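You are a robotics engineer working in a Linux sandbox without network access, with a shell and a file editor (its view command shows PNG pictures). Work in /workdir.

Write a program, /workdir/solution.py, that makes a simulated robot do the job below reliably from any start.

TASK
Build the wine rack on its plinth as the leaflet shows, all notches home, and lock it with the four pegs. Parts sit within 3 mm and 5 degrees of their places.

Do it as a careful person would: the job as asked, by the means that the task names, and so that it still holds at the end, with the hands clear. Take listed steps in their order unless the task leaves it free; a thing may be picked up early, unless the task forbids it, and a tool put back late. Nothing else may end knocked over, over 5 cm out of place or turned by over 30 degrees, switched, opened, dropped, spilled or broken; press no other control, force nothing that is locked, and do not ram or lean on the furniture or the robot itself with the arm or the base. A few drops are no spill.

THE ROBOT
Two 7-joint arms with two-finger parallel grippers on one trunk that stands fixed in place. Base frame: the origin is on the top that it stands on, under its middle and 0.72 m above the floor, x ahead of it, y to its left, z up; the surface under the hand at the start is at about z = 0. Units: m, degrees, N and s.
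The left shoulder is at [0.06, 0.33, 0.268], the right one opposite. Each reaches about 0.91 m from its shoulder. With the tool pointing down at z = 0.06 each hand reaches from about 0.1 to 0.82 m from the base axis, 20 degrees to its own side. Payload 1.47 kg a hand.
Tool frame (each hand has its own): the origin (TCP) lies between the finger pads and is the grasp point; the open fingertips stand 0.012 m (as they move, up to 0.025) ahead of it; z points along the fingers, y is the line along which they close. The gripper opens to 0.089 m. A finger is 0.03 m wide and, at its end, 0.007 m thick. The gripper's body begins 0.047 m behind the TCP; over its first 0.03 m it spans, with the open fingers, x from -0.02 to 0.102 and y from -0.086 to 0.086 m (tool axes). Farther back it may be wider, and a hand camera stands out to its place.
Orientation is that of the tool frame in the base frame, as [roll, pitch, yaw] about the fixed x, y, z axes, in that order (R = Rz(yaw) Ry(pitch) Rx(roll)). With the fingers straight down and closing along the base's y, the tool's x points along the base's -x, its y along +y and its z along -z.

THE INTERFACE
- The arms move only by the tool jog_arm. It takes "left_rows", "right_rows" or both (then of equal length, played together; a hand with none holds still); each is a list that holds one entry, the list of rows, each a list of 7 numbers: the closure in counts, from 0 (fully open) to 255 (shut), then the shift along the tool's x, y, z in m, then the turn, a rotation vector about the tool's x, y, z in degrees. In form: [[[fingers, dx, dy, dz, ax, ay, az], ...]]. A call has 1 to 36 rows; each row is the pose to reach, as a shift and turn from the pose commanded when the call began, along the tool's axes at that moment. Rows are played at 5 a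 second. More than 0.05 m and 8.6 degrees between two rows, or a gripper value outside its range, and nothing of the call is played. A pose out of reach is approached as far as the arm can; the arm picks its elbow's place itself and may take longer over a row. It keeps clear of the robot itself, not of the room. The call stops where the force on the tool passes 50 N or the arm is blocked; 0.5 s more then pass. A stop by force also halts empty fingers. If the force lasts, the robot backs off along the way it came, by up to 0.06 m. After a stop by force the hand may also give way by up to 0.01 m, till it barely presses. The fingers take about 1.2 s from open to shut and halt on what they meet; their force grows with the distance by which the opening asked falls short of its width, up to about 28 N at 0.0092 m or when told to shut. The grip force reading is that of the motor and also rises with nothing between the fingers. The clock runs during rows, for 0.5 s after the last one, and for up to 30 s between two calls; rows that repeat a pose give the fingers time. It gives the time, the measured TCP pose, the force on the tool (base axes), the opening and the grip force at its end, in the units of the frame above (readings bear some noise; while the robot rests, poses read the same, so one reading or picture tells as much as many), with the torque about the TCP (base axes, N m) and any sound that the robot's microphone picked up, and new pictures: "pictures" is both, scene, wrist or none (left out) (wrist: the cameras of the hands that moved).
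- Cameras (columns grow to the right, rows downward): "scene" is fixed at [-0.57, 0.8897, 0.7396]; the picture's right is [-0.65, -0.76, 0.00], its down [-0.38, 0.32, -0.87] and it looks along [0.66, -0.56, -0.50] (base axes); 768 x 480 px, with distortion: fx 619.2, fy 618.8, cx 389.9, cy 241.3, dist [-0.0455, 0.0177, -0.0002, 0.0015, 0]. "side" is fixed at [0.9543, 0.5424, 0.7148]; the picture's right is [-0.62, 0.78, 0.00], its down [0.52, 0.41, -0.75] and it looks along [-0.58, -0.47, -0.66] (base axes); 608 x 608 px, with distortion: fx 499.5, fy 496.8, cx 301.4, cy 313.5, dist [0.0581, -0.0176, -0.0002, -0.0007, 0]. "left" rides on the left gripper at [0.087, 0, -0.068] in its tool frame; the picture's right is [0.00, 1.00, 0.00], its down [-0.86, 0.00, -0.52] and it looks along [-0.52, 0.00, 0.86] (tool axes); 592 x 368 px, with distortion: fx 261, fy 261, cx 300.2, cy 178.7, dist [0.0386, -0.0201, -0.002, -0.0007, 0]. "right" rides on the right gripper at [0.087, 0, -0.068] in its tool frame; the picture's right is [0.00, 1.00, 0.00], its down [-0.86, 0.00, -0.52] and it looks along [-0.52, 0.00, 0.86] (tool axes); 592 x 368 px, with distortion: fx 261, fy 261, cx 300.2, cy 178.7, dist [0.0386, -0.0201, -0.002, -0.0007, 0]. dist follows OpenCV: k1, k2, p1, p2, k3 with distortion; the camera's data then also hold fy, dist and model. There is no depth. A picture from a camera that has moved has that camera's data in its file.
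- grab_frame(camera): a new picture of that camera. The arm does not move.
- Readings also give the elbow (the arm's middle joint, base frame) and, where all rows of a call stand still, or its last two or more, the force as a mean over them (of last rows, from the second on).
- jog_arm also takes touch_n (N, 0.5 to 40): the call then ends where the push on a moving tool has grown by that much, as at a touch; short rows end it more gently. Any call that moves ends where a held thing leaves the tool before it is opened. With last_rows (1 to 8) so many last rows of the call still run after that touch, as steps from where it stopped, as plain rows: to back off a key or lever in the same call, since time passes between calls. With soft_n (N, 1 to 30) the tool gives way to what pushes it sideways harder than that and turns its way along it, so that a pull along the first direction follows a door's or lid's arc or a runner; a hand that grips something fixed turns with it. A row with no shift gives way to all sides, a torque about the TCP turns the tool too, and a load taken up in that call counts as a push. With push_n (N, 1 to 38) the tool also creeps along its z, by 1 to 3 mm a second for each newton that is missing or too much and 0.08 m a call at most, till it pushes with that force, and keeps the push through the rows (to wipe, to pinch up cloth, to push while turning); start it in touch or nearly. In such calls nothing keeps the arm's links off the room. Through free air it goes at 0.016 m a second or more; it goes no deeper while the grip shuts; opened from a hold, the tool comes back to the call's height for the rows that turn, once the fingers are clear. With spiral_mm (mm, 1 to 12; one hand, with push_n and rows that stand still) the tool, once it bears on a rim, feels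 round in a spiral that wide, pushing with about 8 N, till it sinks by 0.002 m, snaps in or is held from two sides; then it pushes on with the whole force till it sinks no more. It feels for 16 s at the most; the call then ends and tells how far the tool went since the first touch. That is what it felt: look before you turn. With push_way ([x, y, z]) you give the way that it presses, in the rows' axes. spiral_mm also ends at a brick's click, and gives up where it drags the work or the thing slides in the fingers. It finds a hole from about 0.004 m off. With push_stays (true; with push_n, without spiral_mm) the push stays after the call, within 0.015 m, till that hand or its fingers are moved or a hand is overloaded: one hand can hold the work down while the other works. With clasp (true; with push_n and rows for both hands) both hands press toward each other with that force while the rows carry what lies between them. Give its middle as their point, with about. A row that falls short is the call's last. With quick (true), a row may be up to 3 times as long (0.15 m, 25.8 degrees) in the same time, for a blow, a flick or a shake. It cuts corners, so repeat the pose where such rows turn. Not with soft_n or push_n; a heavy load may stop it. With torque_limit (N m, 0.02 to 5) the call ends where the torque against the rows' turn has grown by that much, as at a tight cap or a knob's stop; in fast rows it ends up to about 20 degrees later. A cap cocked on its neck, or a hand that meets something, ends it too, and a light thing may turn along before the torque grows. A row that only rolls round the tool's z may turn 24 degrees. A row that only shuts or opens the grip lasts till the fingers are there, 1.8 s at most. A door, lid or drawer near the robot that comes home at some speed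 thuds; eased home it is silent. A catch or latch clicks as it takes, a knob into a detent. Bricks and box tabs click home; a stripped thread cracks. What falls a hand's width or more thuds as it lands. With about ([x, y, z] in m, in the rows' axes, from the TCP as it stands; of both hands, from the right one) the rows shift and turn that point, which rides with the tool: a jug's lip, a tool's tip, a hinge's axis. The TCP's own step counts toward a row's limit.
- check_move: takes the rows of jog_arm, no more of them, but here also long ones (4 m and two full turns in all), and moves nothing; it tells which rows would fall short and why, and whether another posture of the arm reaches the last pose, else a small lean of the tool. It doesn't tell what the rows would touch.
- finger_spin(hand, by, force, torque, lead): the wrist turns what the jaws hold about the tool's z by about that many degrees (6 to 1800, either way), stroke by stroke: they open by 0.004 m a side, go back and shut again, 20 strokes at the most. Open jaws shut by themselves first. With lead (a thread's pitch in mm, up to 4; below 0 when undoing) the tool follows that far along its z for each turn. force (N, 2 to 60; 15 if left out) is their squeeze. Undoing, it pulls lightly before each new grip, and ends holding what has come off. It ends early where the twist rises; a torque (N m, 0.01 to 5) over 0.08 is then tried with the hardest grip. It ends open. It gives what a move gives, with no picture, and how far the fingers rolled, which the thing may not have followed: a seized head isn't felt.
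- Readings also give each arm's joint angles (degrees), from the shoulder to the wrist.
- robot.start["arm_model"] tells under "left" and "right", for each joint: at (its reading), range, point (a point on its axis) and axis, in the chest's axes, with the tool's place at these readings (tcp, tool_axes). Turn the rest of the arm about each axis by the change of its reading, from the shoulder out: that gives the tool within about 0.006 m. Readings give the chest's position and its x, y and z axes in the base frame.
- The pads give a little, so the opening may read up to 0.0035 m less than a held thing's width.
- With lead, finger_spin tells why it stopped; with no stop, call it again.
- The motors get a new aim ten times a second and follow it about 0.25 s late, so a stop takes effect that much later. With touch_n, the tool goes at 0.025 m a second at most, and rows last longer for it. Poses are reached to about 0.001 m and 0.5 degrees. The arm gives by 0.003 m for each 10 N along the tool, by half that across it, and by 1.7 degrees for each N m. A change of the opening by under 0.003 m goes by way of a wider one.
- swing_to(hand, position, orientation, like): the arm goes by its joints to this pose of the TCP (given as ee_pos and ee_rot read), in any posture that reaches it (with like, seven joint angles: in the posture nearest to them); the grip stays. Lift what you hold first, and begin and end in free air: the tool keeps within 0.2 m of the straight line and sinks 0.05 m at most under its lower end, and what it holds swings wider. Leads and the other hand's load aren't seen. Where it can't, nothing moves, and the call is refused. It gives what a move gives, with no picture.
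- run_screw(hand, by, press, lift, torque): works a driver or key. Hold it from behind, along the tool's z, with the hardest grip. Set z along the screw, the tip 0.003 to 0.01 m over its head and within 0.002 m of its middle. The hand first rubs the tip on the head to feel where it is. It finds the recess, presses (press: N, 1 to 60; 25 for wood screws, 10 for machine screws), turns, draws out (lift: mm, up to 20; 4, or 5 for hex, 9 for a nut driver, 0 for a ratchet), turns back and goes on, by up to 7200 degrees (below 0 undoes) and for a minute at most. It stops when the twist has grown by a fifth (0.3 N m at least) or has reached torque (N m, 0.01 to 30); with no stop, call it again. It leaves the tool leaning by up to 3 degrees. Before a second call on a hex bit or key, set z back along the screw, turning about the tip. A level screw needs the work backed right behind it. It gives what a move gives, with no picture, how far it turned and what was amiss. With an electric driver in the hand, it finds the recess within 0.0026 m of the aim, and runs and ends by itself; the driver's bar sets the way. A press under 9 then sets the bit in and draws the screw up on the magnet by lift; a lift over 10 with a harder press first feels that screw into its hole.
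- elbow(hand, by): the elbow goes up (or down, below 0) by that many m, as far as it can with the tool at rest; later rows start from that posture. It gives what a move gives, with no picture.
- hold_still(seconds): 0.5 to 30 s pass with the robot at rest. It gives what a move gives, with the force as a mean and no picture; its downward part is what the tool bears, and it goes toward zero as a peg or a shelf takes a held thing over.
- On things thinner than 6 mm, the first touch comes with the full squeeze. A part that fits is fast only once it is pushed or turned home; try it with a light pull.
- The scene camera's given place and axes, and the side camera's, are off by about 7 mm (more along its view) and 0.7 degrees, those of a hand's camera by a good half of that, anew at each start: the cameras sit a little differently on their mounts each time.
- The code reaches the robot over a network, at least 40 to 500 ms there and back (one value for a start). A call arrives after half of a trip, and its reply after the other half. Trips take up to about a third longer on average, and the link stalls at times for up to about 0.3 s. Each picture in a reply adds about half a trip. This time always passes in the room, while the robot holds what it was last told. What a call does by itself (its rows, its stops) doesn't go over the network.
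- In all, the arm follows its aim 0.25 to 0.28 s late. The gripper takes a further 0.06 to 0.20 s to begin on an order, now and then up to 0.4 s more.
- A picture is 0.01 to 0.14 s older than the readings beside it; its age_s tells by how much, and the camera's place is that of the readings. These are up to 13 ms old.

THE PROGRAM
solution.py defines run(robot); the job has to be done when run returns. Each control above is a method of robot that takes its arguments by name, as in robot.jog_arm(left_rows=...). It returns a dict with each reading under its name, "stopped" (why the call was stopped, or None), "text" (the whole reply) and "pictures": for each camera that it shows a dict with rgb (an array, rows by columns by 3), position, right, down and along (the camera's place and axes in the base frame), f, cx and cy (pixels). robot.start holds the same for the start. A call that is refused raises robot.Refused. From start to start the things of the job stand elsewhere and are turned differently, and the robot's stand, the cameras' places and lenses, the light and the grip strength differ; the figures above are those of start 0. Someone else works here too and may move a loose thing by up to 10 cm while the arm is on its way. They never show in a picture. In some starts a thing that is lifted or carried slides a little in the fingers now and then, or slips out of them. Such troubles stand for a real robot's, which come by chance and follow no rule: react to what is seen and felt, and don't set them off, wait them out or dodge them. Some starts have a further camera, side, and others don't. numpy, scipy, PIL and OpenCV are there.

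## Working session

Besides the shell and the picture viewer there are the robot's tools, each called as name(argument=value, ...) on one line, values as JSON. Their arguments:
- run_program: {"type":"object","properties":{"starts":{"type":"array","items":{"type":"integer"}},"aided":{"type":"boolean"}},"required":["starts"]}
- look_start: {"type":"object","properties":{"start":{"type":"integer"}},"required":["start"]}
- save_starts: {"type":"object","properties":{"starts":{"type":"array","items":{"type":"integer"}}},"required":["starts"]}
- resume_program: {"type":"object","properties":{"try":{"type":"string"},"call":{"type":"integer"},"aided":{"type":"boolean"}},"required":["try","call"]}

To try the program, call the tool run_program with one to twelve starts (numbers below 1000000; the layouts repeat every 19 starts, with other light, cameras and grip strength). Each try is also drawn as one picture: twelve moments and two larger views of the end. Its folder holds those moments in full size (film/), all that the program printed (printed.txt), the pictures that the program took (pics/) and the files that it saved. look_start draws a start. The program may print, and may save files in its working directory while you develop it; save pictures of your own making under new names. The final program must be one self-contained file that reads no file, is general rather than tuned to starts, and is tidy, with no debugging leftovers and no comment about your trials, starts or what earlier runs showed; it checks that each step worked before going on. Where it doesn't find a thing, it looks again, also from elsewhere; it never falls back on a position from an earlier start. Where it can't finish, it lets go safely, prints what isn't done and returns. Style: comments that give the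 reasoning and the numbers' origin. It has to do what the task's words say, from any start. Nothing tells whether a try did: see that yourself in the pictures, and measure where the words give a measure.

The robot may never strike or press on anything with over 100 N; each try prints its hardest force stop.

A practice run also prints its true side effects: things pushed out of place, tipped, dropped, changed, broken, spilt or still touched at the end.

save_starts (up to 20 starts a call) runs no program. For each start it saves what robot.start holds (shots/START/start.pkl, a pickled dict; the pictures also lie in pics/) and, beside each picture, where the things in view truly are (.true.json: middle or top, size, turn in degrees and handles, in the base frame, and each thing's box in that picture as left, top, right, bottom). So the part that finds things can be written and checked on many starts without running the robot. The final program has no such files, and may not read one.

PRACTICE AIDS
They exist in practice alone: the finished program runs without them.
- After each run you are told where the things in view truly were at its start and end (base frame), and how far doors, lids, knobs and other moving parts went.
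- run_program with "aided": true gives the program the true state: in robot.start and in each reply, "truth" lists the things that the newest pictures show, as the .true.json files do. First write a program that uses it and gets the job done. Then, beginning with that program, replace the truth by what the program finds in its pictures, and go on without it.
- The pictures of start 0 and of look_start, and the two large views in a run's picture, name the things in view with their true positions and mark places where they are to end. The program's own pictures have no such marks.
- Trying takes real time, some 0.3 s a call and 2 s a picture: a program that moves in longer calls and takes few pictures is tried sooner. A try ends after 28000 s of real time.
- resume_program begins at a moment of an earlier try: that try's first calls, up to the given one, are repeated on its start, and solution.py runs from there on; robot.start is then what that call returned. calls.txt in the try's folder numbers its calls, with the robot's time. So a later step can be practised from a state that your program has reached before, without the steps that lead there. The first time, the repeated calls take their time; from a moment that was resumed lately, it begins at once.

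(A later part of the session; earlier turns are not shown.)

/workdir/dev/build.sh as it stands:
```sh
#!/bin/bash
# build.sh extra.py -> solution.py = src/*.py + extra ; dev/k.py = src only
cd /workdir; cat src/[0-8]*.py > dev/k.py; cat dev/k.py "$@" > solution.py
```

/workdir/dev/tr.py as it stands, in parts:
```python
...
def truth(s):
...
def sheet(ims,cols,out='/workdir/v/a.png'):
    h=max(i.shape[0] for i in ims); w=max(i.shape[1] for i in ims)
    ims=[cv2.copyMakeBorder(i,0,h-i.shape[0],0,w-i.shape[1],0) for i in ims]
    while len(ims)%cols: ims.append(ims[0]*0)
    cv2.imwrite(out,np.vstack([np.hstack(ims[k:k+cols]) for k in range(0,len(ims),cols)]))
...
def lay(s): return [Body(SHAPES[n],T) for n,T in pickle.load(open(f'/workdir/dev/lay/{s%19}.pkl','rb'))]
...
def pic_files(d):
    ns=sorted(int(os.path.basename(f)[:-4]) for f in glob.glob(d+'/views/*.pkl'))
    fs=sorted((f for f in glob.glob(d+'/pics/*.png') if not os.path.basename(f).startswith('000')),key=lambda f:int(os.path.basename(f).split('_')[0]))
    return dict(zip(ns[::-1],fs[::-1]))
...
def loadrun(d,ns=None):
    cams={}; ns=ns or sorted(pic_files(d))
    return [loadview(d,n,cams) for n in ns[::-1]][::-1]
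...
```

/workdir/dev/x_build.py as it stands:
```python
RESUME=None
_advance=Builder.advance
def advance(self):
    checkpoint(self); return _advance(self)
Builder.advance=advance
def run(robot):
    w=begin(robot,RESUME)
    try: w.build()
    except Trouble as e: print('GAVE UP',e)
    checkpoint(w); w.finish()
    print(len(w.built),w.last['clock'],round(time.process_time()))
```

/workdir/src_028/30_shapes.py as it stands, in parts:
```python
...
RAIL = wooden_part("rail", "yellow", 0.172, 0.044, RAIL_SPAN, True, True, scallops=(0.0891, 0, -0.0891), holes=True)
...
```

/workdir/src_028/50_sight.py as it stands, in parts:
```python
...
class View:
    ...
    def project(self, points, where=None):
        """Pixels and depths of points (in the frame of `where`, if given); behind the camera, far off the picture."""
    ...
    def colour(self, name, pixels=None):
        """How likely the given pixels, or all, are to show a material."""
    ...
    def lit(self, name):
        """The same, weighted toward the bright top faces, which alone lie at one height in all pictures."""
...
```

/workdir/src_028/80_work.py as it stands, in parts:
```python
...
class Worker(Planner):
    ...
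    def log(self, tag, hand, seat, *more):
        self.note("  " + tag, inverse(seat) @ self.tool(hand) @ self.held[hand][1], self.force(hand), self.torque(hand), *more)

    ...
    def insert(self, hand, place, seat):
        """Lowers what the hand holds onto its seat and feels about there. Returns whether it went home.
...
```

```bash
cd /workdir && cat src/50_sight.py
```

```text
# ---------------------------------------------------------------- pictures

# Each material as a chain of (log R/G, log G/B, log G), from lit to shaded, less the same three for the table top.
# Taken against the table, they hold for any colour cast and exposure.
COLOURS = {
    "table": [(-0.04, -0.01, 0.4), (0, 0, 0), (0.01, 0.01, -0.45), (0.02, 0.05, -0.9), (0.03, 0.08, -1.4)],
    "yellow": [(-0.09, 0.14, 0.65), (-0.03, 0.22, 0.42), (0.07, 0.26, 0.2), (0.12, 0.30, -0.2), (0.15, 0.37, -0.5),
               (0.20, 0.45, -0.9), (0.26, 0.50, -1.4)],
    "red": [(0.30, 0.06, 0.05), (0.42, 0.16, -0.35), (0.52, 0.26, -0.9), (0.58, 0.34, -1.3), (0.67, 0.25, -1.9),
            (0.72, 0.12, -2.4)],
    "brown": [(0.09, -0.05, -0.55), (0.17, 0.02, -0.85), (0.25, 0.12, -1.2), (0.32, 0.22, -1.6), (0.30, 0.12, -2.3)],
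    "grey": [(-0.22, -0.24, -0.3), (-0.20, -0.22, -0.8), (-0.15, -0.17, -1.3), (-0.06, -0.08, -2.0)],
    "white": [(-0.20, -0.22, 0.75), (-0.14, -0.14, 0.45), (-0.12, -0.10, 0.0)],
    "green": [(-0.46, -0.04, 0.1), (-0.50, 0.10, -0.6), (-0.45, 0.10, -1.3), (-0.19, 0.15, -0.9), (-0.19, 0.15, -0.4)],
}
TONE_LOW, TONE_STEP, TONE_COUNT = np.array([-0.7, -0.45, -2.8]), np.array([0.025, 0.025, 0.15]), (64, 48, 26)


def colour_tables():
    """For each material, how likely each cell of the tone space is to show it."""
    spread = np.array([0.035, 0.04, 0.22])
    cells = (np.indices(TONE_COUNT).reshape(3, -1).T * TONE_STEP + TONE_LOW) / spread
    far = []
    for chain in COLOURS.values():
        chain, least = np.array(chain) / spread, np.inf
        for a, b in zip(chain, chain[1:]):
            along = np.clip((cells - a) @ (b - a) / ((b - a) @ (b - a)), 0, 1)
            least = np.minimum(least, np.linalg.norm(cells - a - along[:, None] * (b - a), axis=1))
        far.append(least)
    likely = np.exp(-1.5 * np.array(far))
    return dict(zip(COLOURS, (likely / (likely.sum(0) + math.exp(-9))).astype(np.float32)))


COLOUR_TABLES = colour_tables()
# Brightness and two differences of hue. These count double at an edge, since shadows make none.
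OPPOSED = np.array([(1 / 3, 1 / 3, 1 / 3), (0.82, -0.82, 0), (0.47, 0.47, -0.94)], np.float32).T


def tones(rgb):
    r, g, b = np.moveaxis(np.log(rgb.astype(np.float32) + 6), -1, 0)  # 6 counts tame the grain in the dark
    return np.stack([r - g, g - b, g], -1)


def sample(image, pixels):
    """The image's values at pixel positions of any array shape."""
    flat_pixels = pixels.reshape(-1, 2).astype(np.float32)
    padded = np.zeros((-(-len(flat_pixels) // 512) * 512 or 512, 2), np.float32)
    padded[:len(flat_pixels)] = flat_pixels
    values = cv2.remap(image, padded.reshape(-1, 512, 2), None, cv2.INTER_LINEAR)
    return values.reshape(len(padded), -1)[:len(flat_pixels)].reshape(pixels.shape[:-1] + image.shape[2:])


def box_corners(boxes):
    return np.stack([boxes[:, (0, 1, 2), pick] for pick in itertools.product((0, 1), repeat=3)], 1)


class Camera:
    """What is learnt about a hand's camera: its given place on the hand, how far it is off that, the table's tone."""

    def __init__(self):
        self.given, self.error, self.known, self.table = [], np.eye(4), False, None

    @property
    def mount(self):
        """The tool's reading is noisier than the camera's, so their relation is averaged over all pictures."""
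        first = self.given[0]
        return first @ twist(np.mean([untwist(inverse(first) @ t) for t in self.given], 0))

    def learn_table(self, views):
        """The table's tone is the commonest one near that of pale wood under warm light."""
        found = np.vstack([tones(view.smooth[:230:4, ::4] / 256).reshape(-1, 3) for view in views])
        found = found[found[:, 2] > 3.9]
        centre = np.array([0.23, 0.29])
        for window in (0.14, 0.11, 0.08, 0.06, 0.05, 0.04, 0.04):
            near = np.linalg.norm(found[:, :2] - centre, axis=1) < window
            if near.sum() > 50:
                centre = np.median(found[near, :2], axis=0)
                self.table = np.median(found[near], axis=0)
        if self.table is None:
            raise Trouble("no table top in the pictures")


class View:
    """A picture from a hand's camera, with how far it sees past the robot's own parts (`free`, in steps of DEPTH)."""

    DEPTH = 0.004

    def __init__(self, picture, camera, tool, gap, balls):
        self.camera = camera
        self.given = pose(picture["position"], np.array([picture[k] for k in ("right", "down", "along")]).T)
        camera.given.append(inverse(tool) @ self.given)
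        self.tool = self.given @ inverse(camera.mount)
        self.focal = np.array([picture["f"], picture.get("fy", picture["f"])])
        self.centre, self.dist = np.array([picture["cx"], picture["cy"]]), picture.get("dist", [0] * 5)
        self.smooth = cv2.GaussianBlur(picture["rgb"].astype(np.uint16) * 256, (0, 0), 0.7)
        self._cells = None
        self.free = np.full(self.smooth.shape[:2], 255, np.uint8)
        pixels, depth = self.project(balls[:, :3])
        for i in np.argsort(balls[:, 3] - depth):
            if depth[i] > balls[i, 3] and pixels[i, 0] > -1e4:  # toward the picture's edge a ball shows as an ellipse
                stretch = np.linalg.norm(balls[i, :3] - self.eye) / depth[i]
                radius = (balls[i, 3] + 0.004) * self.focal[0] / depth[i] * stretch ** 0.7
                front = np.clip((depth[i] - balls[i, 3] - 0.01) / self.DEPTH, 0, 254)
                cv2.circle(self.free, tuple(int(v) for v in pixels[i]), int(radius), int(front), -1)
        self.blot_boxes(self.free, self.tool, finger_boxes(gap), 0.0015 if camera.known else 0.006)
        self.free[:2] = self.free[-2:] = self.free[:, :2] = self.free[:, -2:] = 0

    @property
    def clear(self):
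        return self.free // 255

    def shows(self, pixels, depth):
        """Whether the robot leaves the sight free at some pixels, up to a depth."""
        column, row = np.moveaxis(pixels + 0.5, -1, 0).astype(np.int32)
        free = self.free.take(np.ravel_multi_index((row, column), self.free.shape, "clip"))
        return free > np.clip(depth / self.DEPTH, 0, 254)

    @property
    def pose(self):
        return self.given @ self.camera.error

    @property
    def eye(self):
        return self.pose[:3, 3]

    def project(self, points, where=None):
        """Pixels and depths of points (in the frame of `where`, if given); behind the camera, far off the picture."""
        local = apply(inverse(self.pose) if where is None else inverse(self.pose) @ where, points)
        depth = local[..., 2]
        x, y = local[..., 0] / np.maximum(depth, 1e-3), local[..., 1] / np.maximum(depth, 1e-3)
        k1, k2, p1, p2, k3 = self.dist
        r2 = np.minimum(x * x + y * y, 2.2)  # the lens model holds no farther than the picture's corners
        bend = 1 + r2 * (k1 + r2 * (k2 + r2 * k3))
        pixels = np.stack([x * bend + 2 * p1 * x * y + p2 * (r2 + 2 * x * x),
                           y * bend + p1 * (r2 + 2 * y * y) + 2 * p2 * x * y], -1) * self.focal + self.centre
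        pixels[depth < 0.01] = -1e5
        return pixels, depth

    def blot_boxes(self, mask, where, boxes, margin, above=-np.inf):
        """Clears the mask where boxes show, or only what of them is above a height."""
        corners = apply(where, box_corners(boxes + (-margin, margin)))
        pixels, depth = self.project(np.maximum(corners[corners[..., 2].max(1) > above], (-np.inf, -np.inf, above)))
        for corners, front in zip(pixels, depth > 0.01):
            if front.sum() > 2:
                cv2.fillConvexPoly(mask, cv2.convexHull(np.clip(corners[front], -5000, 5000).round().astype(np.int32)), 0)

    def mask_without(self, bodies, margin, above=-np.inf):
        mask = self.clear
        for body in bodies:
            self.blot_boxes(mask, body.pose, body.shape.boxes, margin, above)
        return mask

    def colour(self, name, pixels=None):
        """How likely the given pixels, or all, are to show a material."""
        if self._cells is None:
            cells = np.round((tones(self.smooth / 256) - self.camera.table - TONE_LOW) / TONE_STEP).astype(np.int32)
            self._cells = np.ravel_multi_index(np.moveaxis(cells, -1, 0), TONE_COUNT, mode="clip").astype(np.int32)
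        if pixels is None:
            return COLOUR_TABLES[name].take(self._cells)
        column, row = np.moveaxis(pixels + 0.5, -1, 0).astype(np.int32)
        return COLOUR_TABLES[name].take(self._cells.take(row * self._cells.shape[1] + column, mode="clip"))

    def lit(self, name):
        """The same, weighted toward the bright top faces, which alone lie at one height in all pictures."""
        top = {"yellow": 0.35, "red": -0.3, "brown": -0.7}.get(name)
        if top is None:
            return self.colour(name)
        green = self.smooth[..., 1].astype(np.float32) / 256 + 6
        return self.colour(name) * np.minimum(green / math.exp(self.camera.table[2] + top), 1.1)


# ---------------------------------------------------------------- fitting shapes to the edges in pictures

def meets(eye, points, boxes):
    """At what share of the way from an eye to each point (n, 3) each box (m, 3, 2) is met, as (m, n); 1 if it isn't.

    Eye and points may also be given once for each box."""
    enter, leave = 0.0, 1.0
    for axis in range(3):
        start = np.reshape(eye[..., axis], (-1, 1))
        scale = 1 / (points[..., axis] - start + 1e-12)
        a, b = (boxes[:, axis, :1] - start) * scale, (boxes[:, axis, 1:] - start) * scale
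        enter, leave = np.maximum(enter, np.minimum(a, b)), np.minimum(leave, np.maximum(a, b))
    return np.where(enter < leave, enter, 1)


def expected(view, bodies, colour):
    """What a view would show of some bodies: how high the surface is at each pixel, and whether it has a colour."""
    size = view.free.shape[::-1]
    pixels = np.indices(np.array(size[::-1]) // 2).reshape(2, -1).T[:, None, ::-1] * 2 + 0.5  # half size will do
    lens = np.vstack([np.c_[np.diag(view.focal), view.centre], Z])
    rays = cv2.undistortPoints(pixels, lens, np.array(view.dist, float))[:, 0]
    ends = apply(view.pose, 2 * np.c_[rays, np.ones(len(rays))])
    share, coloured = np.ones(len(ends)), np.zeros(len(ends))
    for body in bodies:
        line = apply(inverse(body.pose), np.vstack([view.eye, ends]))
        near = np.flatnonzero(meets(line[0], line[1:], body.shape.bounds[None])[0] < share)
        met = meets(line[0], line[1:][near], body.shape.boxes).min(0)
        coloured[near[met < share[near]]] = body.shape.colour == colour
        share[near] = np.minimum(share[near], met)
    height = view.eye[2] + share * (ends[:, 2] - view.eye[2])
    return [cv2.resize(image.reshape(size[1] // 2, -1).astype(np.float32), size) for image in (height, coloured)]


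def in_sight(view, body, points, bodies):
    """Which points on a body the view shows: inside its mask and behind nothing."""
    seen = view.shows(*view.project(points, body.pose))
    if seen.any():
        blockers = [body] + [b for b in bodies if b is not body]
        poses = np.array([b.pose for b in blockers])
        ends = apply(body.pose, points[seen])
        line = np.vstack([view.eye, ends + 0.002 * unit(view.eye - ends)])  # stops short of the body's own skin
        local = (line - poses[:, None, :3, 3]) @ poses[:, :3, :3]
        near = meets(local[:, 0], local[:, 1:], np.array([b.shape.bounds for b in blockers])) < 1
        hidden = np.zeros(len(ends), bool)
        for i in np.flatnonzero(near.any(1)):
            boxes = blockers[i].shape.boxes + np.array([0.0004, -0.0004]) * (i == 0)
            hidden[near[i]] |= meets(local[i, 0], local[i, 1:][near[i]], boxes).min(0) < 1
        seen[seen] = ~hidden
    return seen


class Outline:
    """The edges of one body that one view should show, and what the picture shows across them."""

    def __init__(self, view, body, bodies, leader=None):
        self.view, self.body, self.leader = view, body, leader or body
        eye = apply(inverse(body.pose), view.eye)
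        marks = body.shape.marks_from(eye)
        facing = (unit(eye - marks[:, :3])[:, None] * marks[:, 6:].reshape(-1, 2, 3)).sum(2)
        keep = ~((facing > 0) & (facing < 0.12)).any(1)  # the two edges of a face seen that flat blur into one
        keep[keep] = in_sight(view, body, marks[keep, :3], bodies)
        self.marks, facing = marks[keep], facing[keep]
        self.crease = (facing > 0).all(1)
        normals = self.marks[:, 6:].reshape(-1, 2, 3)
        rise = normals @ body.pose[2, :3]
        # The face that counts is the one in sight, or of two the upper one, which is the brighter.
        first = np.where(self.crease, rise[:, 0] >= rise[:, 1], facing[:, 0] > 0)[:, None]
        face, rest = np.where(first, normals[:, 0], normals[:, 1]), np.where(first, normals[:, 1], normals[:, 0])
        self.off_face = unit(rest - face * (rest * face).sum(1, keepdims=True))
        self.shaded = self.crease & (abs(rise[:, 0] - rise[:, 1]) > 0.6)

    def measure(self, reach):
        """Looks `reach` pixels to both sides of each mark and keeps the three best edges there."""
        view, where, points = self.view, self.body.pose, self.marks[:, :3]
        triples = np.array([points, points + 1e-4 * self.marks[:, 3:6], points + 1e-4 * self.off_face])
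        (pixels, ahead, outside), depth = view.project(triples, where)
        normal = unit((ahead - pixels)[:, ::-1] * (1, -1))
        normal *= np.where(((outside - pixels) * normal).sum(1) < 0, -1, 1)[:, None]
        steps = np.arange(-2 * reach - 4, 2 * reach + 5) / 2
        across = pixels[:, None] + steps[:, None] * normal[:, None]
        rgb = sample(view.smooth, across).astype(np.float32)
        slope = (rgb[:, 4:-2] - rgb[:, 2:-4]) / (rgb[..., 1].mean(1)[:, None, None] + 20 * 256) @ OPPOSED
        strength = np.sqrt(np.einsum("nsc,nsc->ns", slope, slope))
        left, middle, right = strength[:, :-2], strength[:, 1:-1], strength[:, 2:]
        offsets = steps[4:-4] + 0.25 * np.clip((right - left) / np.maximum(2 * middle - left - right, 1e-6), -1, 1)
        own, clear = view.colour(self.body.shape.colour, across), view.shows(across, depth[0, :, None])
        inner, outer = own[:, :-8], own[:, 8:]
        fitting = np.where(self.crease[:, None], np.minimum(inner, outer), inner * (1 - 0.5 * outer))
        weights = (middle >= left) & (middle > right) & clear[:, :-8] & clear[:, 8:]
        weights = weights * middle ** 2 / (middle ** 2 + 0.06 ** 2) * (0.15 + 0.85 * fitting)
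        weights *= np.where(self.shaded[:, None] & (slope[:, 1:-1, 0] > 0), 0.2, 1)
        best = np.argsort(-weights, axis=1)[:, :3]
        self.offsets, self.weights = np.take_along_axis(offsets, best, 1), np.take_along_axis(weights, best, 1)
        # How each mark moves along its normal with a twist of the body that leads it, and with one of the camera.
        relation, points = inverse(view.pose) @ self.leader.pose, apply(inverse(self.leader.pose) @ where, points)
        local = apply(relation, points)
        pull = np.c_[normal, -(normal * local[:, :2]).sum(1) / local[:, 2]] * view.focal[0] / local[:, 2:]
        on_body = pull @ relation[:3, :3]
        self.rows = np.c_[on_body, np.cross(points, on_body), -pull, -np.cross(local, pull)]

    def wanted(self, motion, blur):
        """How far each mark should move after a motion of body and camera, and how sure that is."""
        share = self.weights * np.exp(-0.5 * ((self.offsets - (self.rows @ motion)[:, None]) / blur) ** 2)
        total = share.sum(1)
        return (share * self.offsets).sum(1) / (total + 1e-9), total / (total + 0.15)


def play(along, across, up, roll, pitch, yaw):
    """How far a pose may be off, in mm and degrees about its own axes, as weights for a fit."""
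    return np.diag(1 / np.r_[np.array([along, across, up]) / 1000, np.radians([roll, pitch, yaw])] ** 2)


def about(weights, relation):
    """Weights that were meant in another frame, for a body that has the pose `relation` in that frame."""
    r = relation[:3, :3]
    change = np.block([[r, np.cross(np.eye(3), relation[:3, 3]) @ r], [0 * r, r]])
    return change.T @ weights @ change


# The share of a body's marks that found an edge, their number, and the share among those that fix its least sure axis.
Match = collections.namedtuple("Match", "share count weakest")


def fit(priors, views, bodies, reach=6, cameras=False):
    """Moves bodies, and with `cameras` the cameras' mounts too, till their edges lie on those in the views.

    `priors` gives each body a pose that it is drawn to and the weights of that pull. Marks take all edges within
    reach into account at first and then ever fewer. Returns a Match for each body."""
    free = list(priors) + list({view.camera: None for view in views})
    pulls = list(priors.values()) + [(np.eye(4), play(4, 4, 4, 0.4, 0.4, 0.4))] * (len(free) - len(priors))
    size = 6 * len(free) if cameras else 6 * len(priors)
    members = [(b, b) for b in priors] + [(b, b.base) for b in bodies if b.base in priors]
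    weights, outlines = block_diag(*[w for _, w in pulls]), []
    for stage, near in enumerate((reach, max(3, reach // 2), 3)):
        if stage < 2:
            outlines = [o for o in (Outline(v, b, bodies, leader) for b, leader in members for v in views) if len(o.marks) > 3]
        slots = [np.r_[np.arange(6) + 6 * free.index(o.leader), np.arange(6) + 6 * free.index(o.view.camera)] for o in outlines]
        for outline in outlines:
            outline.measure(near)
        now = [thing.pose if thing in priors else thing.error for thing in free]
        off = np.concatenate([untwist(inverse(t) @ home) for t, (home, _) in zip(now, pulls)])
        motion = np.zeros(6 * len(free))
        for blur in np.geomspace(0.6 * near if stage < 2 else 1.0, 0.8 if stage < 2 else 0.6, 7 if stage < 2 else 3):
            normal, target = weights.copy(), weights @ off
            for outline, slot in zip(outlines, slots):
                wanted, sure = outline.wanted(motion[slot], blur)
                weighted = outline.rows.T * sure / (1 + blur ** 2)
                normal[np.ix_(slot, slot)] += weighted @ outline.rows
                target[slot] += weighted @ wanted
            motion[:size] = np.linalg.solve(normal[:size, :size], target[:size])
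        for thing, step in zip(free, motion.reshape(-1, 6)):
            if thing in priors:
                thing.pose = thing.pose @ twist(step)
            else:
                thing.error = thing.error @ twist(step)
    found = {body: [np.zeros((0, 4))] for body in priors}
    for outline, slot in zip(outlines, slots):
        found[outline.leader].append(np.c_[outline.wanted(motion[slot], 0.7)[1], unit(outline.rows[:, :3]) ** 2])
    found = {body: np.vstack(marks) for body, marks in found.items()}
    return {body: Match(m[:, 0].sum() / max(len(m), 1), len(m), ((m[:, 0] @ m[:, 1:] + 0.5) / (m[:, 1:].sum(0) + 1)).min())
            for body, m in found.items()}
```

```bash
cd /workdir && sed -n 170,385p runs/028_start90/log.txt | grep -v "hop\|review" | cut -c1-190 | head -120
```

```text
 299.4 #191   lift None 0.014 [-0.2 -0.4 -1.1] -0.010
 302.6 #192   lift None 0.014 [-0.2 -0.4 -1. ] 0.010
 302.6 #192 == checkpoint 2 cpu 35
 302.6 #192 fit left rail (0.0 65.0 22.0 | 0.00 0.00 0.00) [  33.2893    5.9498    0.      132.7811   -0.138    41.1114 -121.883 ]
 312.2 #196 ## DROP left rail (431.6 86.6 69.9 | 0.00 -0.23 -155.00)
       TROUBLE the rail at (0.431, 0.087, 0.092) slipped out of the left hand
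 315.0 #198 == checkpoint 2 cpu 36
 334.9 #214 tumbled rail 40 0.658 0.751 46 0.473 (823.2 -260.1 138.5 | 106.57 15.70 -37.89)
 334.9 #214 tumbled rail 40 0.654 0.741 41 0.501 (831.8 -258.3 138.7 | 106.75 14.24 -33.26)
 377.7 #237 tumbled rail 40 0.654 0.666 948 0.579 (591.6 -240.6 6.0 | 0.03 -0.09 -90.08)
 377.7 #237   way up [0.672 0.225]
 377.7 #237 found rail at (0.592, -0.241, 0.028) 0.666 0.642 994
 405.9 #252 == checkpoint 2 cpu 60
 405.9 #252 take left rail at (0.414, -0.229, 0.022) 2.409 (-44.5 0.0 36.1 | 180.00 0.00 0.00) 0.030 (413.9 -228.5 -0.3 | -0.98 -0.08 -94.20)
 422.6 #258   measure rail 0.813 87 0.690 (-0.4 -0.3 -0.2 | 0.26 -0.22 -0.06)
 424.6 #260   measure rail 0.799 170 0.702 (-0.2 0.4 -0.1 | 0.37 0.04 -0.01)
 428.2 #262   down None (-0.4 -0.4 0.1 | -0.15 -0.06 -0.16) [-0.6  0.1  0.7]
 429.8 #263   shut 0.014 27.500 (-0.4 -0.4 0.1 | -0.05 0.04 0.34) [ 0.1  0.  -0.4]
 431.0 #264   lift None 0.014 [ 0.4  0.  -1. ] 0.062
 433.2 #265   lift None 0.014 [ 0.2  0.3 -1.9] 0.030
 433.2 #265 == checkpoint 2 cpu 63
 433.2 #265 fit left rail (0.0 65.0 22.0 | 0.00 0.00 0.00) [  28.5752    9.7543    0.      126.7044    0.0165   43.6551 -126.7834]
 444.1 #270   watched True [ 11.5  55.9   0.6  61.7  48.1 105.6 148.6]
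 444.1 #272   measure plinth 0.581 190 0.481 (0.2 -0.9 0.1 | 0.03 -0.01 -0.21)
 444.1 #272   measure rail 0.729 150 0.718 (0.8 -0.3 0.6 | -0.27 0.11 0.08)
 444.1 #272   measure rail 0.705 180 0.639 (-0.2 -0.6 -0.2 | -0.22 0.08 -0.14)
 444.1 #272   in hand (44.9 0.0 36.0 | 180.00 -0.04 0.00) (45.5 0.9 35.6 | 179.52 -0.23 0.06)
 444.1 #272   measure runner 0.527 90 0.477 (-0.2 -0.0 -0.0 | 0.05 -0.01 -0.07)
 444.1 #272   measure runner 0.516 11 0.479 (0.0 -0.1 0.0 | 0.04 0.00 0.03)
 447.8 #275   creep (-3.1 3.6 33.7 | 0.57 0.68 0.13) [-4.   0.9 30. ] [0.29 0.24 0.02]
 449.0 #276   sink (-2.9 3.2 34.2 | 0.27 0.58 0.13) [-0.9  0.8  1.4] [0.01 0.05 0.  ] True
 451.9 #277   wiggle (-0.4 0.9 34.1 | 0.27 0.28 0.13) [-0.2  0.8  3.4] [ 0.14 -0.16  0.02] None
 453.2 #278   sink (-0.3 0.9 34.1 | 0.27 0.28 0.13) [-0.2 -0.9  0.5] [ 0.08 -0.12  0.01] True
 456.2 #279   wiggle (-0.2 0.2 34.5 | 0.07 -0.12 -0.37) [ 1.  -0.8  3.8] [ 0.1  -0.29 -0.03] None
 457.4 #280   sink (-0.1 -0.2 34.5 | -0.13 -0.12 -0.28) [ 0.6 -0.5  1.7] [ 0.06 -0.11  0.  ] True
 458.4 #283   measure plinth 0.547 187 0.429 (-0.3 0.0 0.1 | -0.01 0.00 -0.08)
 458.4 #283   measure rail 0.762 143 0.736 (1.2 -0.2 9.5 | -0.23 0.10 -0.01)
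 458.4 #283   measure rail 0.715 171 0.649 (0.1 0.1 0.0 | -0.11 0.00 0.06)
 458.4 #283   in hand (45.5 0.9 35.6 | 179.52 -0.23 0.06) (46.8 0.9 26.0 | 179.18 -0.34 0.01)
 458.4 #283   measure runner 0.542 85 0.508 (-0.2 -0.0 -0.0 | 0.03 -0.03 -0.06)
 458.4 #283   measure runner 0.000 0 0.500 (-0.0 0.0 0.0 | -0.00 0.00 -0.00)
 462.6 #286   creep (-1.5 2.0 43.6 | -0.06 0.48 0.07) [-1.8  0.7  2.7] [0.08 0.   0.01]
 463.8 #287   sink (-1.3 1.9 43.6 | 0.04 0.48 0.07) [0.3 0.5 1.6] [0.04 0.01 0.  ] True
 466.8 #288   wiggle (-0.9 0.8 43.7 | 0.14 0.38 0.07) [1.3 0.  4.5] [ 0.08 -0.12  0.02] None
 468.2 #289   sink (-0.0 0.8 43.6 | 0.04 0.18 0.07) [ 1.  -0.3  0.2] [ 0.08 -0.12 -0.04] True
 471.1 #290   wiggle (-0.2 -0.4 43.8 | 0.14 -0.02 0.07) [1.3 0.2 2.7] [ 0.06 -0.13 -0.06] None
 472.4 #291   sink (0.2 -0.6 43.8 | 0.04 -0.02 0.07) [1.  0.5 0.9] [ 0.1  -0.21  0.05] True
 473.9 #294   measure plinth 0.547 184 0.467 (0.1 -0.1 -0.1 | -0.01 -0.00 -0.03)
 473.9 #294   measure rail 0.728 145 0.716 (0.2 -0.2 0.3 | -0.24 -0.02 -0.07)
 473.9 #294   measure rail 0.697 173 0.650 (0.1 0.1 0.0 | -0.13 0.04 -0.02)
 473.9 #294   in hand (46.8 0.9 26.0 | 179.18 -0.34 0.01) (47.0 1.1 25.7 | 178.80 -0.36 0.10)
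 473.9 #294   measure runner 0.486 89 0.455 (-0.3 -0.1 -0.1 | 0.06 -0.02 -0.06)
 473.9 #294   measure runner 0.245 5 0.306 (0.0 -0.0 -0.0 | 0.00 -0.00 0.00)
 477.7 #297   creep (-2.0 1.9 44.3 | -0.13 0.41 0.02) [-2.1  0.4  2.8] [0.08 0.05 0.  ]
 479.0 #298   sink (-2.4 2.1 44.4 | -0.12 0.31 0.02) [-1.3 -0.1  1.8] [0.04 0.   0.01] True
 482.0 #299   wiggle (0.4 -0.6 44.1 | -0.02 0.11 -0.08) [-1.1 -1.1  3.1] [ 0.03 -0.1  -0.07] None
 483.2 #300   sink (0.5 -1.0 44.1 | -0.12 0.11 -0.08) [0.5 0.  1.1] [ 0.08 -0.14 -0.03] True
 486.2 #301   wiggle (-0.7 0.6 44.5 | 0.18 0.01 0.02) [-1.2  0.4  2.2] [ 0.07 -0.05 -0.01] None
 487.5 #302   sink (-0.6 1.0 44.5 | 0.18 -0.09 0.02) [-0.8  0.5  0.7] [0.02 0.   0.01] True
       TROUBLE the rail does not go in
 488.3 #303 == checkpoint 2 cpu 66
 488.3 #303 fit left rail (-0.0 65.0 22.0 | 0.00 0.00 180.00) [ 38.9399   3.179    0.     137.1232  -1.3095  40.6982  64.3858]
 501.0 #309   watched True [ 10.9  55.4   1.7  62.6  47.5 104.8 149. ]
 501.0 #311   measure plinth 0.548 183 0.462 (0.4 1.1 -0.1 | 0.18 0.05 0.36)
 501.0 #311   measure rail 0.716 141 0.674 (-1.5 0.7 0.6 | 0.39 0.33 0.49)
 501.0 #311   measure rail 0.673 165 0.625 (-0.2 -0.1 0.0 | 0.43 -0.07 -0.08)
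 501.0 #311   in hand (47.0 1.1 25.7 | 178.80 -0.36 0.10) (45.4 0.5 25.0 | 179.63 -0.62 -0.30)
 501.0 #311   measure runner 0.374 47 0.346 (-0.1 0.0 -0.1 | 0.00 -0.02 -0.00)
 501.0 #311   measure runner 0.596 43 0.562 (0.1 0.0 -0.1 | -0.01 -0.01 -0.01)
 504.9 #314   creep (0.2 -2.3 44.9 | 0.13 -0.07 0.08) [-2.7  2.5  4.1] [ 0.04  0.1  -0.01]
 506.1 #315   sink (0.2 -2.4 45.0 | 0.03 -0.17 -0.02) [-1.6  0.9  2.2] [-0.01  0.07  0.  ] True
 509.1 #316   wiggle (0.3 -1.0 44.8 | -0.17 0.03 -0.02) [ 0.  -0.6  3.8] [-0.05  0.03 -0.02] None
 510.3 #317   sink (0.3 -0.3 44.9 | -0.07 0.03 -0.02) [ 0.6 -0.2  2. ] [-0.06  0.03  0.02] True
 513.3 #318   wiggle (-0.1 -1.1 44.8 | -0.17 -0.07 -0.02) [-0.1 -1.   2.7] [0.   0.03 0.01] None
 514.7 #319   sink (-0.2 -0.7 44.9 | -0.07 0.03 -0.02) [-0.1 -0.2  1.8] [-0.01  0.09  0.03] True
 515.6 #322   measure plinth 0.548 182 0.467 (-0.0 -0.0 0.1 | 0.08 -0.02 -0.02)
 515.6 #322   measure rail 0.716 143 0.687 (0.2 0.3 0.4 | 0.32 0.33 0.10)
 515.6 #322   measure rail 0.669 168 0.598 (-0.2 -0.2 0.1 | 0.38 -0.08 -0.15)
 515.6 #322   in hand (45.4 0.5 25.0 | 179.63 -0.62 -0.30) (45.4 0.4 24.6 | -179.68 -0.88 -0.25)
 515.6 #322   measure runner 0.425 48 0.407 (-0.2 -0.0 -0.1 | 0.02 -0.03 -0.00)
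 515.6 #322   measure runner 0.526 47 0.478 (0.2 0.0 -0.1 | -0.04 -0.00 -0.01)
 519.3 #325   creep (0.5 -2.4 45.3 | 0.20 0.26 -0.12) [-2.4  2.5  5.7] [0.07 0.13 0.01]
 520.5 #326   sink (0.5 -2.5 45.3 | 0.10 0.26 -0.03) [-1.6  0.6  3.3] [0.05 0.12 0.03] True
 523.5 #327   wiggle (1.0 -0.2 45.8 | -0.10 -0.14 -0.13) [-0.2  0.4  2.8] [-0.04  0.05  0.01] None
 524.8 #328   sink (1.0 -0.3 45.8 | -0.00 -0.14 -0.13) [-0.1  0.1  1.2] [-0.05  0.03 -0.03] True
 527.8 #329   wiggle (-0.2 -0.3 45.7 | -0.20 -0.04 0.27) [-0.3  0.4  2.4] [-0.01  0.02  0.02] None
 529.2 #330   sink (-0.5 -0.6 45.3 | -0.40 0.27 0.17) [-0.6  0.2  1.6] [-0.04  0.08 -0.01] True
 530.0 #333   measure plinth 0.553 177 0.480 (0.2 0.2 0.1 | 0.06 -0.02 0.03)
 530.0 #333   measure rail 0.730 141 0.719 (-0.1 0.3 0.5 | 0.24 0.06 0.14)
 530.0 #333   measure rail 0.687 166 0.616 (-0.1 -0.1 -0.0 | 0.27 -0.08 -0.11)
 530.0 #333   in hand (45.4 0.4 24.6 | -179.68 -0.88 -0.25) (45.2 0.2 24.1 | -179.17 -0.85 -0.28)
 530.0 #333   measure runner 0.417 47 0.364 (-0.2 -0.1 -0.1 | 0.04 -0.03 0.00)
 530.0 #333   measure runner 0.537 45 0.502 (0.2 -0.0 -0.1 | -0.01 -0.01 0.00)
 533.6 #336   creep (0.7 -2.0 45.3 | 0.27 0.22 0.03) [-2.7  1.3  6.9] [ 0.11  0.17 -0.02]
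 535.0 #337   sink (0.7 -2.3 45.6 | 0.17 0.22 0.03) [-1.2  0.1  3.2] [ 0.    0.08 -0.01] True
 538.0 #338   wiggle (0.0 -0.8 45.6 | 0.17 0.12 0.03) [-0.2  0.3  3.1] [ 0.03  0.07 -0.02] None
 539.4 #339   sink (-0.2 -1.2 45.6 | 0.17 0.22 0.03) [ 0.5 -0.1  2. ] [-0.03  0.05 -0.01] True
 542.4 #340   wiggle (0.7 -0.3 44.6 | -0.24 -0.08 0.02) [-1.3 -0.3  2.1] [-0.07  0.13 -0.02] None
 543.9 #341   sink (0.7 0.2 44.8 | -0.34 -0.18 0.12) [0.  0.4 1.9] [-0.03  0.09  0.03] True
       TROUBLE the rail does not go in
 544.8 #342 == checkpoint 2 cpu 69
       TROUBLE no place to put the rail down
 544.8 #342 == checkpoint 2 cpu 76
       TROUBLE no place to put the rail down
 544.8 #342 == checkpoint 2 cpu 83
       TROUBLE no place to put the rail down
 544.8 #342 == checkpoint 2 cpu 89
       TROUBLE no place to put the rail down
 544.8 #342 == checkpoint 2 cpu 95
       TROUBLE no place to put the rail down
 544.8 #342 == checkpoint 2 cpu 101
       TROUBLE no place to put the rail down
 544.8 #342 == checkpoint 2 cpu 107
       TROUBLE no place to put the rail down
 544.8 #342 == checkpoint 2 cpu 114
```

```bash
cd /workdir && grep "found rail" runs/028_start90/log.txt | cut -c1-150; sed -n 178,240p runs/028_start90/log.txt | grep "review rail\|tumbled" | cut -c1-170; grep "scalloped" runs/028_start90/*.txt | head -0; ls runs/028_start90; python3 - <<'E'
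import sys; sys.path.insert(0,'dev')
from tr import *
for b in truth(90):
    if b.shape is RAIL: print(b)
E
```

```text
  67.9 #47 found rail at (0.415, -0.229, 0.023) 0.492 0.656 1991
  67.9 #47 found rail at (0.466, -0.241, 0.029) 0.452 0.682 2073
  67.9 #47 found rail at (0.508, -0.241, 0.028) 0.390 0.686 2211
  67.9 #47 found rail at (0.675, -0.241, 0.028) 0.351 0.663 1823
  67.9 #47 found rail holder at (0.571, -0.241, 0.009) 0.558 0.501 1520
 377.7 #237 found rail at (0.592, -0.241, 0.028) 0.666 0.642 994
 334.9 #214 tumbled rail 40 0.658 0.751 46 0.473 (823.2 -260.1 138.5 | 106.57 15.70 -37.89)
 334.9 #214   review rail at (0.414, -0.229, 0.022) 0.757 374 0.700 (-0.0 -0.3 0.1 | -0.20 0.04 0.04)
 334.9 #214   review rail at (0.508, -0.240, 0.028) 0.746 251 0.717 (0.2 -0.6 0.0 | -0.05 -0.02 0.09)
 334.9 #214   review rail at (0.676, -0.240, 0.028) 0.660 119 0.642 (0.5 -0.6 0.0 | 0.00 -0.02 0.06)
 334.9 #214 tumbled rail 40 0.654 0.741 41 0.501 (831.8 -258.3 138.7 | 106.75 14.24 -33.26)
 377.7 #237 tumbled rail 40 0.654 0.666 948 0.579 (591.6 -240.6 6.0 | 0.03 -0.09 -90.08)
 377.7 #237   review rail at (0.414, -0.229, 0.022) 0.685 845 0.615 (0.2 -0.3 -0.2 | -0.56 -0.01 0.02)
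 377.7 #237   review rail at (0.508, -0.241, 0.028) 0.685 1061 0.599 (-0.2 0.6 -0.0 | 0.23 0.04 -0.13)
 377.7 #237   review rail at (0.675, -0.241, 0.028) 0.646 758 0.579 (-0.6 0.6 -0.0 | 0.18 0.00 -0.10)
 377.7 #237   review rail at (0.592, -0.241, 0.028) 0.652 968 0.565 (-0.0 -0.0 -0.0 | -0.01 0.01 0.00)
calls.txt
cp
film
film.png
log.txt
pics
printed.txt
solution.py
start.pkl
views
rail at (0.676, -0.240, 0.028)
rail at (0.634, -0.240, 0.028)
rail at (0.592, -0.240, 0.028)
rail at (0.415, -0.228, 0.022)
rail at (0.508, -0.240, 0.028)
rail at (0.466, -0.240, 0.028)
```

```bash
cd /workdir && python3 - <<'E'
import glob,re,collections,os
for d in sorted(glob.glob('runs/02[2-8]_start*')):
    if not os.path.exists(d+'/log.txt'): continue
    L=open(d+'/log.txt').read().split('== checkpoint')[0]
    F=re.findall(r'#(\d+) found (.*?) at \(.*?\) ([\d.]+) ([\d.]+) (\d+)',L)
    if not F: continue
    c=collections.defaultdict(list); 
    for n,name,s,sh,k in F: c[name].append((float(s),float(sh),int(n)))
    print(d[5:],'last#',max(int(f[0]) for f in F),' '.join('%s:%d %.2f/%.2f'%(k.split()[-1][:4] if 'holder' not in k else k[0]+'H',len(v),min(x[0] for x in v),min(x[1] for x in v)) for k,v in c.items() if k in('rail','plinth','side panel','runner','top bar','peg','leaflet')))
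E
```

```text
022_start33 last# 46 leaf:1 0.64/0.43 plin:1 0.73/0.78 pane:4 0.61/0.48 rail:6 0.62/0.69 runn:2 0.74/0.63 bar:2 0.58/0.73 peg:4 0.78/0.70
022_start34 last# 52 leaf:1 0.56/0.54 plin:1 0.70/0.77 pane:4 0.65/0.53 rail:6 0.74/0.72 runn:2 0.69/0.61 bar:2 0.70/0.74 peg:4 0.75/0.70
022_start35 last# 45 leaf:1 0.65/0.41 plin:1 0.66/0.69 pane:4 0.50/0.57 rail:6 0.60/0.70 runn:2 0.63/0.65 bar:2 0.55/0.70 peg:4 0.70/0.65
022_start36 last# 51 leaf:1 0.70/0.53 plin:1 0.66/0.75 pane:4 0.67/0.55 rail:6 0.73/0.70 runn:2 0.61/0.67 bar:2 0.48/0.68 peg:4 0.70/0.64
022_start37 last# 46 leaf:1 0.61/0.46 plin:1 0.66/0.75 pane:4 0.75/0.61 rail:6 0.59/0.72 runn:2 0.65/0.71 bar:2 0.56/0.72 peg:4 0.71/0.70
022_start40 last# 47 leaf:1 0.41/0.44 plin:1 0.66/0.76 pane:4 0.70/0.59 rail:6 0.62/0.71 runn:2 0.62/0.71 bar:2 0.56/0.70 peg:4 0.73/0.66
022_start42 last# 74 leaf:1 0.54/0.42 plin:1 0.81/0.73 pane:4 0.77/0.65 rail:6 0.68/0.70 runn:2 0.66/0.65 bar:2 0.36/0.70 peg:4 0.71/0.61
022_start43 last# 107 leaf:1 0.68/0.55 plin:1 0.79/0.75 pane:4 0.65/0.61 rail:6 0.66/0.70 runn:2 0.78/0.71 bar:2 0.58/0.74 peg:9 0.57/0.44
022_start47 last# 47 leaf:1 0.71/0.58 plin:1 0.68/0.73 pane:4 0.61/0.59 rail:6 0.64/0.67 runn:2 0.69/0.66 bar:2 0.56/0.67 peg:4 0.79/0.69
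022_start48 last# 42 leaf:1 0.57/0.46 plin:1 0.64/0.78 pane:4 0.66/0.57 rail:6 0.73/0.71 runn:2 0.64/0.63 bar:2 0.64/0.67 peg:4 0.70/0.66
022_start57 last# 50 leaf:1 0.62/0.52 plin:1 0.81/0.76 pane:4 0.67/0.56 rail:6 0.75/0.70 runn:2 0.71/0.74 bar:2 0.67/0.70 peg:4 0.73/0.65
022_start58 last# 46 leaf:1 0.71/0.52 plin:1 0.71/0.76 pane:4 0.55/0.56 rail:6 0.64/0.73 runn:2 0.71/0.74 bar:2 0.60/0.72 peg:4 0.50/0.67
027_start41 last# 52 leaf:1 0.67/0.53 plin:1 0.80/0.77 pane:4 0.70/0.55 rail:6 0.60/0.71 runn:2 0.68/0.65 bar:2 0.76/0.68 peg:4 0.72/0.67
027_start44 last# 45 leaf:1 0.58/0.42 plin:1 0.83/0.79 pane:4 0.54/0.56 rail:6 0.64/0.69 runn:2 0.67/0.70 bar:2 0.63/0.61 peg:4 0.63/0.65
027_start46 last# 45 leaf:1 0.59/0.47 plin:1 0.69/0.69 pane:4 0.58/0.55 rail:6 0.65/0.71 runn:2 0.73/0.70 bar:2 0.52/0.67 peg:4 0.69/0.69
027_start51 last# 52 leaf:1 0.69/0.66 plin:1 0.85/0.77 pane:4 0.70/0.63 rail:6 0.58/0.72 runn:2 0.79/0.69 bar:2 0.56/0.71 peg:4 0.60/0.66
027_start52 last# 47 leaf:1 0.64/0.50 plin:1 0.69/0.77 pane:4 0.52/0.50 rail:6 0.66/0.69 runn:2 0.64/0.61 bar:2 0.51/0.69 peg:4 0.75/0.67
027_start53 last# 52 leaf:1 0.54/0.45 plin:1 0.67/0.76 pane:4 0.67/0.53 rail:6 0.70/0.71 runn:2 0.64/0.72 bar:2 0.62/0.71 peg:4 0.75/0.67
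027_start54 last# 45 leaf:1 0.64/0.38 plin:1 0.77/0.67 pane:4 0.62/0.58 rail:6 0.47/0.70 runn:2 0.70/0.66 bar:2 0.61/0.69 peg:4 0.67/0.62
027_start55 last# 122 leaf:1 0.56/0.37 plin:1 0.66/0.73 pane:4 0.66/0.52 rail:10 0.38/0.39 runn:2 0.65/0.71 bar:2 0.49/0.72 peg:16 0.55/0.37
027_start56 last# 46 leaf:1 0.68/0.49 plin:1 0.65/0.75 pane:4 0.80/0.64 rail:6 0.58/0.71 runn:2 0.71/0.65 bar:2 0.58/0.73 peg:4 0.72/0.72
027_start62 last# 48 leaf:1 0.48/0.68 plin:1 0.81/0.74 pane:4 0.74/0.62 rail:6 0.68/0.72 runn:2 0.83/0.71 bar:2 0.62/0.68 peg:4 0.70/0.65
027_start66 last# 45 leaf:1 0.64/0.47 plin:1 0.62/0.73 pane:4 0.58/0.55 rail:6 0.68/0.72 runn:2 0.68/0.66 bar:2 0.51/0.67 peg:4 0.79/0.67
027_start67 last# 70 leaf:1 0.71/0.51 plin:1 0.71/0.77 pane:4 0.65/0.51 rail:6 0.71/0.69 runn:2 0.54/0.65 bar:2 0.67/0.66 peg:7 0.41/0.23
028_start76 last# 55 leaf:1 0.65/0.68 plin:1 0.80/0.73 pane:4 0.67/0.57 rail:6 0.59/0.69 runn:2 0.69/0.74 bar:2 0.61/0.72 peg:4 0.69/0.63
028_start77 last# 45 leaf:1 0.61/0.44 plin:1 0.68/0.74 pane:4 0.60/0.59 rail:6 0.58/0.71 runn:2 0.75/0.73 bar:2 0.61/0.71 peg:4 0.47/0.66
028_start79 last# 52 leaf:1 0.66/0.61 plin:1 0.80/0.77 pane:4 0.67/0.54 rail:6 0.64/0.65 runn:2 0.64/0.67 bar:2 0.76/0.68 peg:4 0.72/0.67
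028_start81 last# 52 leaf:1 0.66/0.48 plin:1 0.82/0.74 pane:4 0.70/0.56 rail:6 0.67/0.71 runn:2 0.83/0.63 bar:2 0.61/0.74 peg:4 0.68/0.61
028_start82 last# 46 leaf:1 0.61/0.52 plin:1 0.78/0.77 pane:4 0.57/0.57 rail:6 0.66/0.70 runn:2 0.66/0.73 bar:2 0.56/0.67 peg:4 0.67/0.69
028_start83 last# 47 leaf:1 0.65/0.39 plin:1 0.66/0.68 pane:4 0.51/0.51 rail:6 0.68/0.69 runn:2 0.65/0.68 bar:2 0.42/0.67 peg:4 0.72/0.63
028_start85 last# 49 leaf:1 0.70/0.39 plin:1 0.68/0.74 pane:4 0.53/0.56 rail:6 0.60/0.66 runn:2 0.66/0.63 bar:2 0.48/0.61 peg:4 0.77/0.67
028_start87 last# 45 leaf:1 0.72/0.39 plin:1 0.66/0.77 pane:4 0.62/0.57 rail:6 0.65/0.70 runn:2 0.73/0.65 bar:2 0.54/0.70 peg:4 0.58/0.64
028_start88 last# 95 leaf:1 0.63/0.48 plin:1 0.56/0.65 pane:5 0.45/0.44 rail:6 0.38/0.64 runn:2 0.45/0.57 bar:2 0.64/0.68 peg:8 0.41/0.40
028_start90 last# 47 leaf:1 0.46/0.43 plin:1 0.68/0.75 pane:4 0.55/0.48 rail:4 0.35/0.66 runn:2 0.68/0.64 bar:2 0.58/0.75 peg:4 0.60/0.65
028_start91 last# 52 leaf:1 0.64/0.52 plin:1 0.67/0.77 pane:4 0.68/0.56 rail:6 0.71/0.71 runn:2 0.68/0.73 bar:2 0.69/0.73 peg:4 0.72/0.68
028_start92 last# 43 leaf:1 0.68/0.47 plin:1 0.70/0.69 pane:4 0.58/0.55 rail:6 0.63/0.71 runn:2 0.60/0.64 bar:2 0.56/0.68 peg:4 0.72/0.65
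```

```bash
cd /workdir && dev/build.sh dev/x_common.py dev/x_build.py >/dev/null; python3 - <<'E'
import sys; sys.path.insert(0,'dev')
from tr import *
ims=[]
for d in ('028_start90','027_start55','028_start88','028_start91'):
    ns=[n for n in sorted(pic_files('runs/'+d)) if n<48]
    V=loadrun('runs/'+d,ns)
    print(d,{v.hand:v.camera.table.round(2) for v in V})
    rails=[b for b in lay(int(d.split('start')[1])) if b.shape is RAIL]
    p=np.mean([b.middle for b in rails],0)
    V.sort(key=lambda v:np.linalg.norm(v.project(p[None])[0][0]-(300,140)))
    v=V[0]; print(v.n,v.hand)
    ims+=[v.rgb[...,::-1].copy(),cv2.cvtColor(np.uint8(255*np.clip(v.lit('yellow')/1.1,0,1)),cv2.COLOR_GRAY2BGR),cv2.cvtColor(np.uint8(255*v.colour('yellow')),cv2.COLOR_GRAY2BGR)]
sheet(ims,3)
E
```

```text
028_start90 {'left': array([0.22, 0.3 , 4.93], dtype=float32), 'right': array([0.26, 0.32, 5.14], dtype=float32)}
6 right
027_start55 {'left': array([0.1 , 0.22, 5.12], dtype=float32), 'right': array([0.15, 0.25, 5.03], dtype=float32)}
12 left
028_start88 {'left': array([0.22, 0.28, 5.23], dtype=float32), 'right': array([0.24, 0.28, 4.89], dtype=float32)}
16 right
028_start91 {'left': array([0.26, 0.3 , 4.57], dtype=float32), 'right': array([0.26, 0.3 , 4.55], dtype=float32)}
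10 left
```

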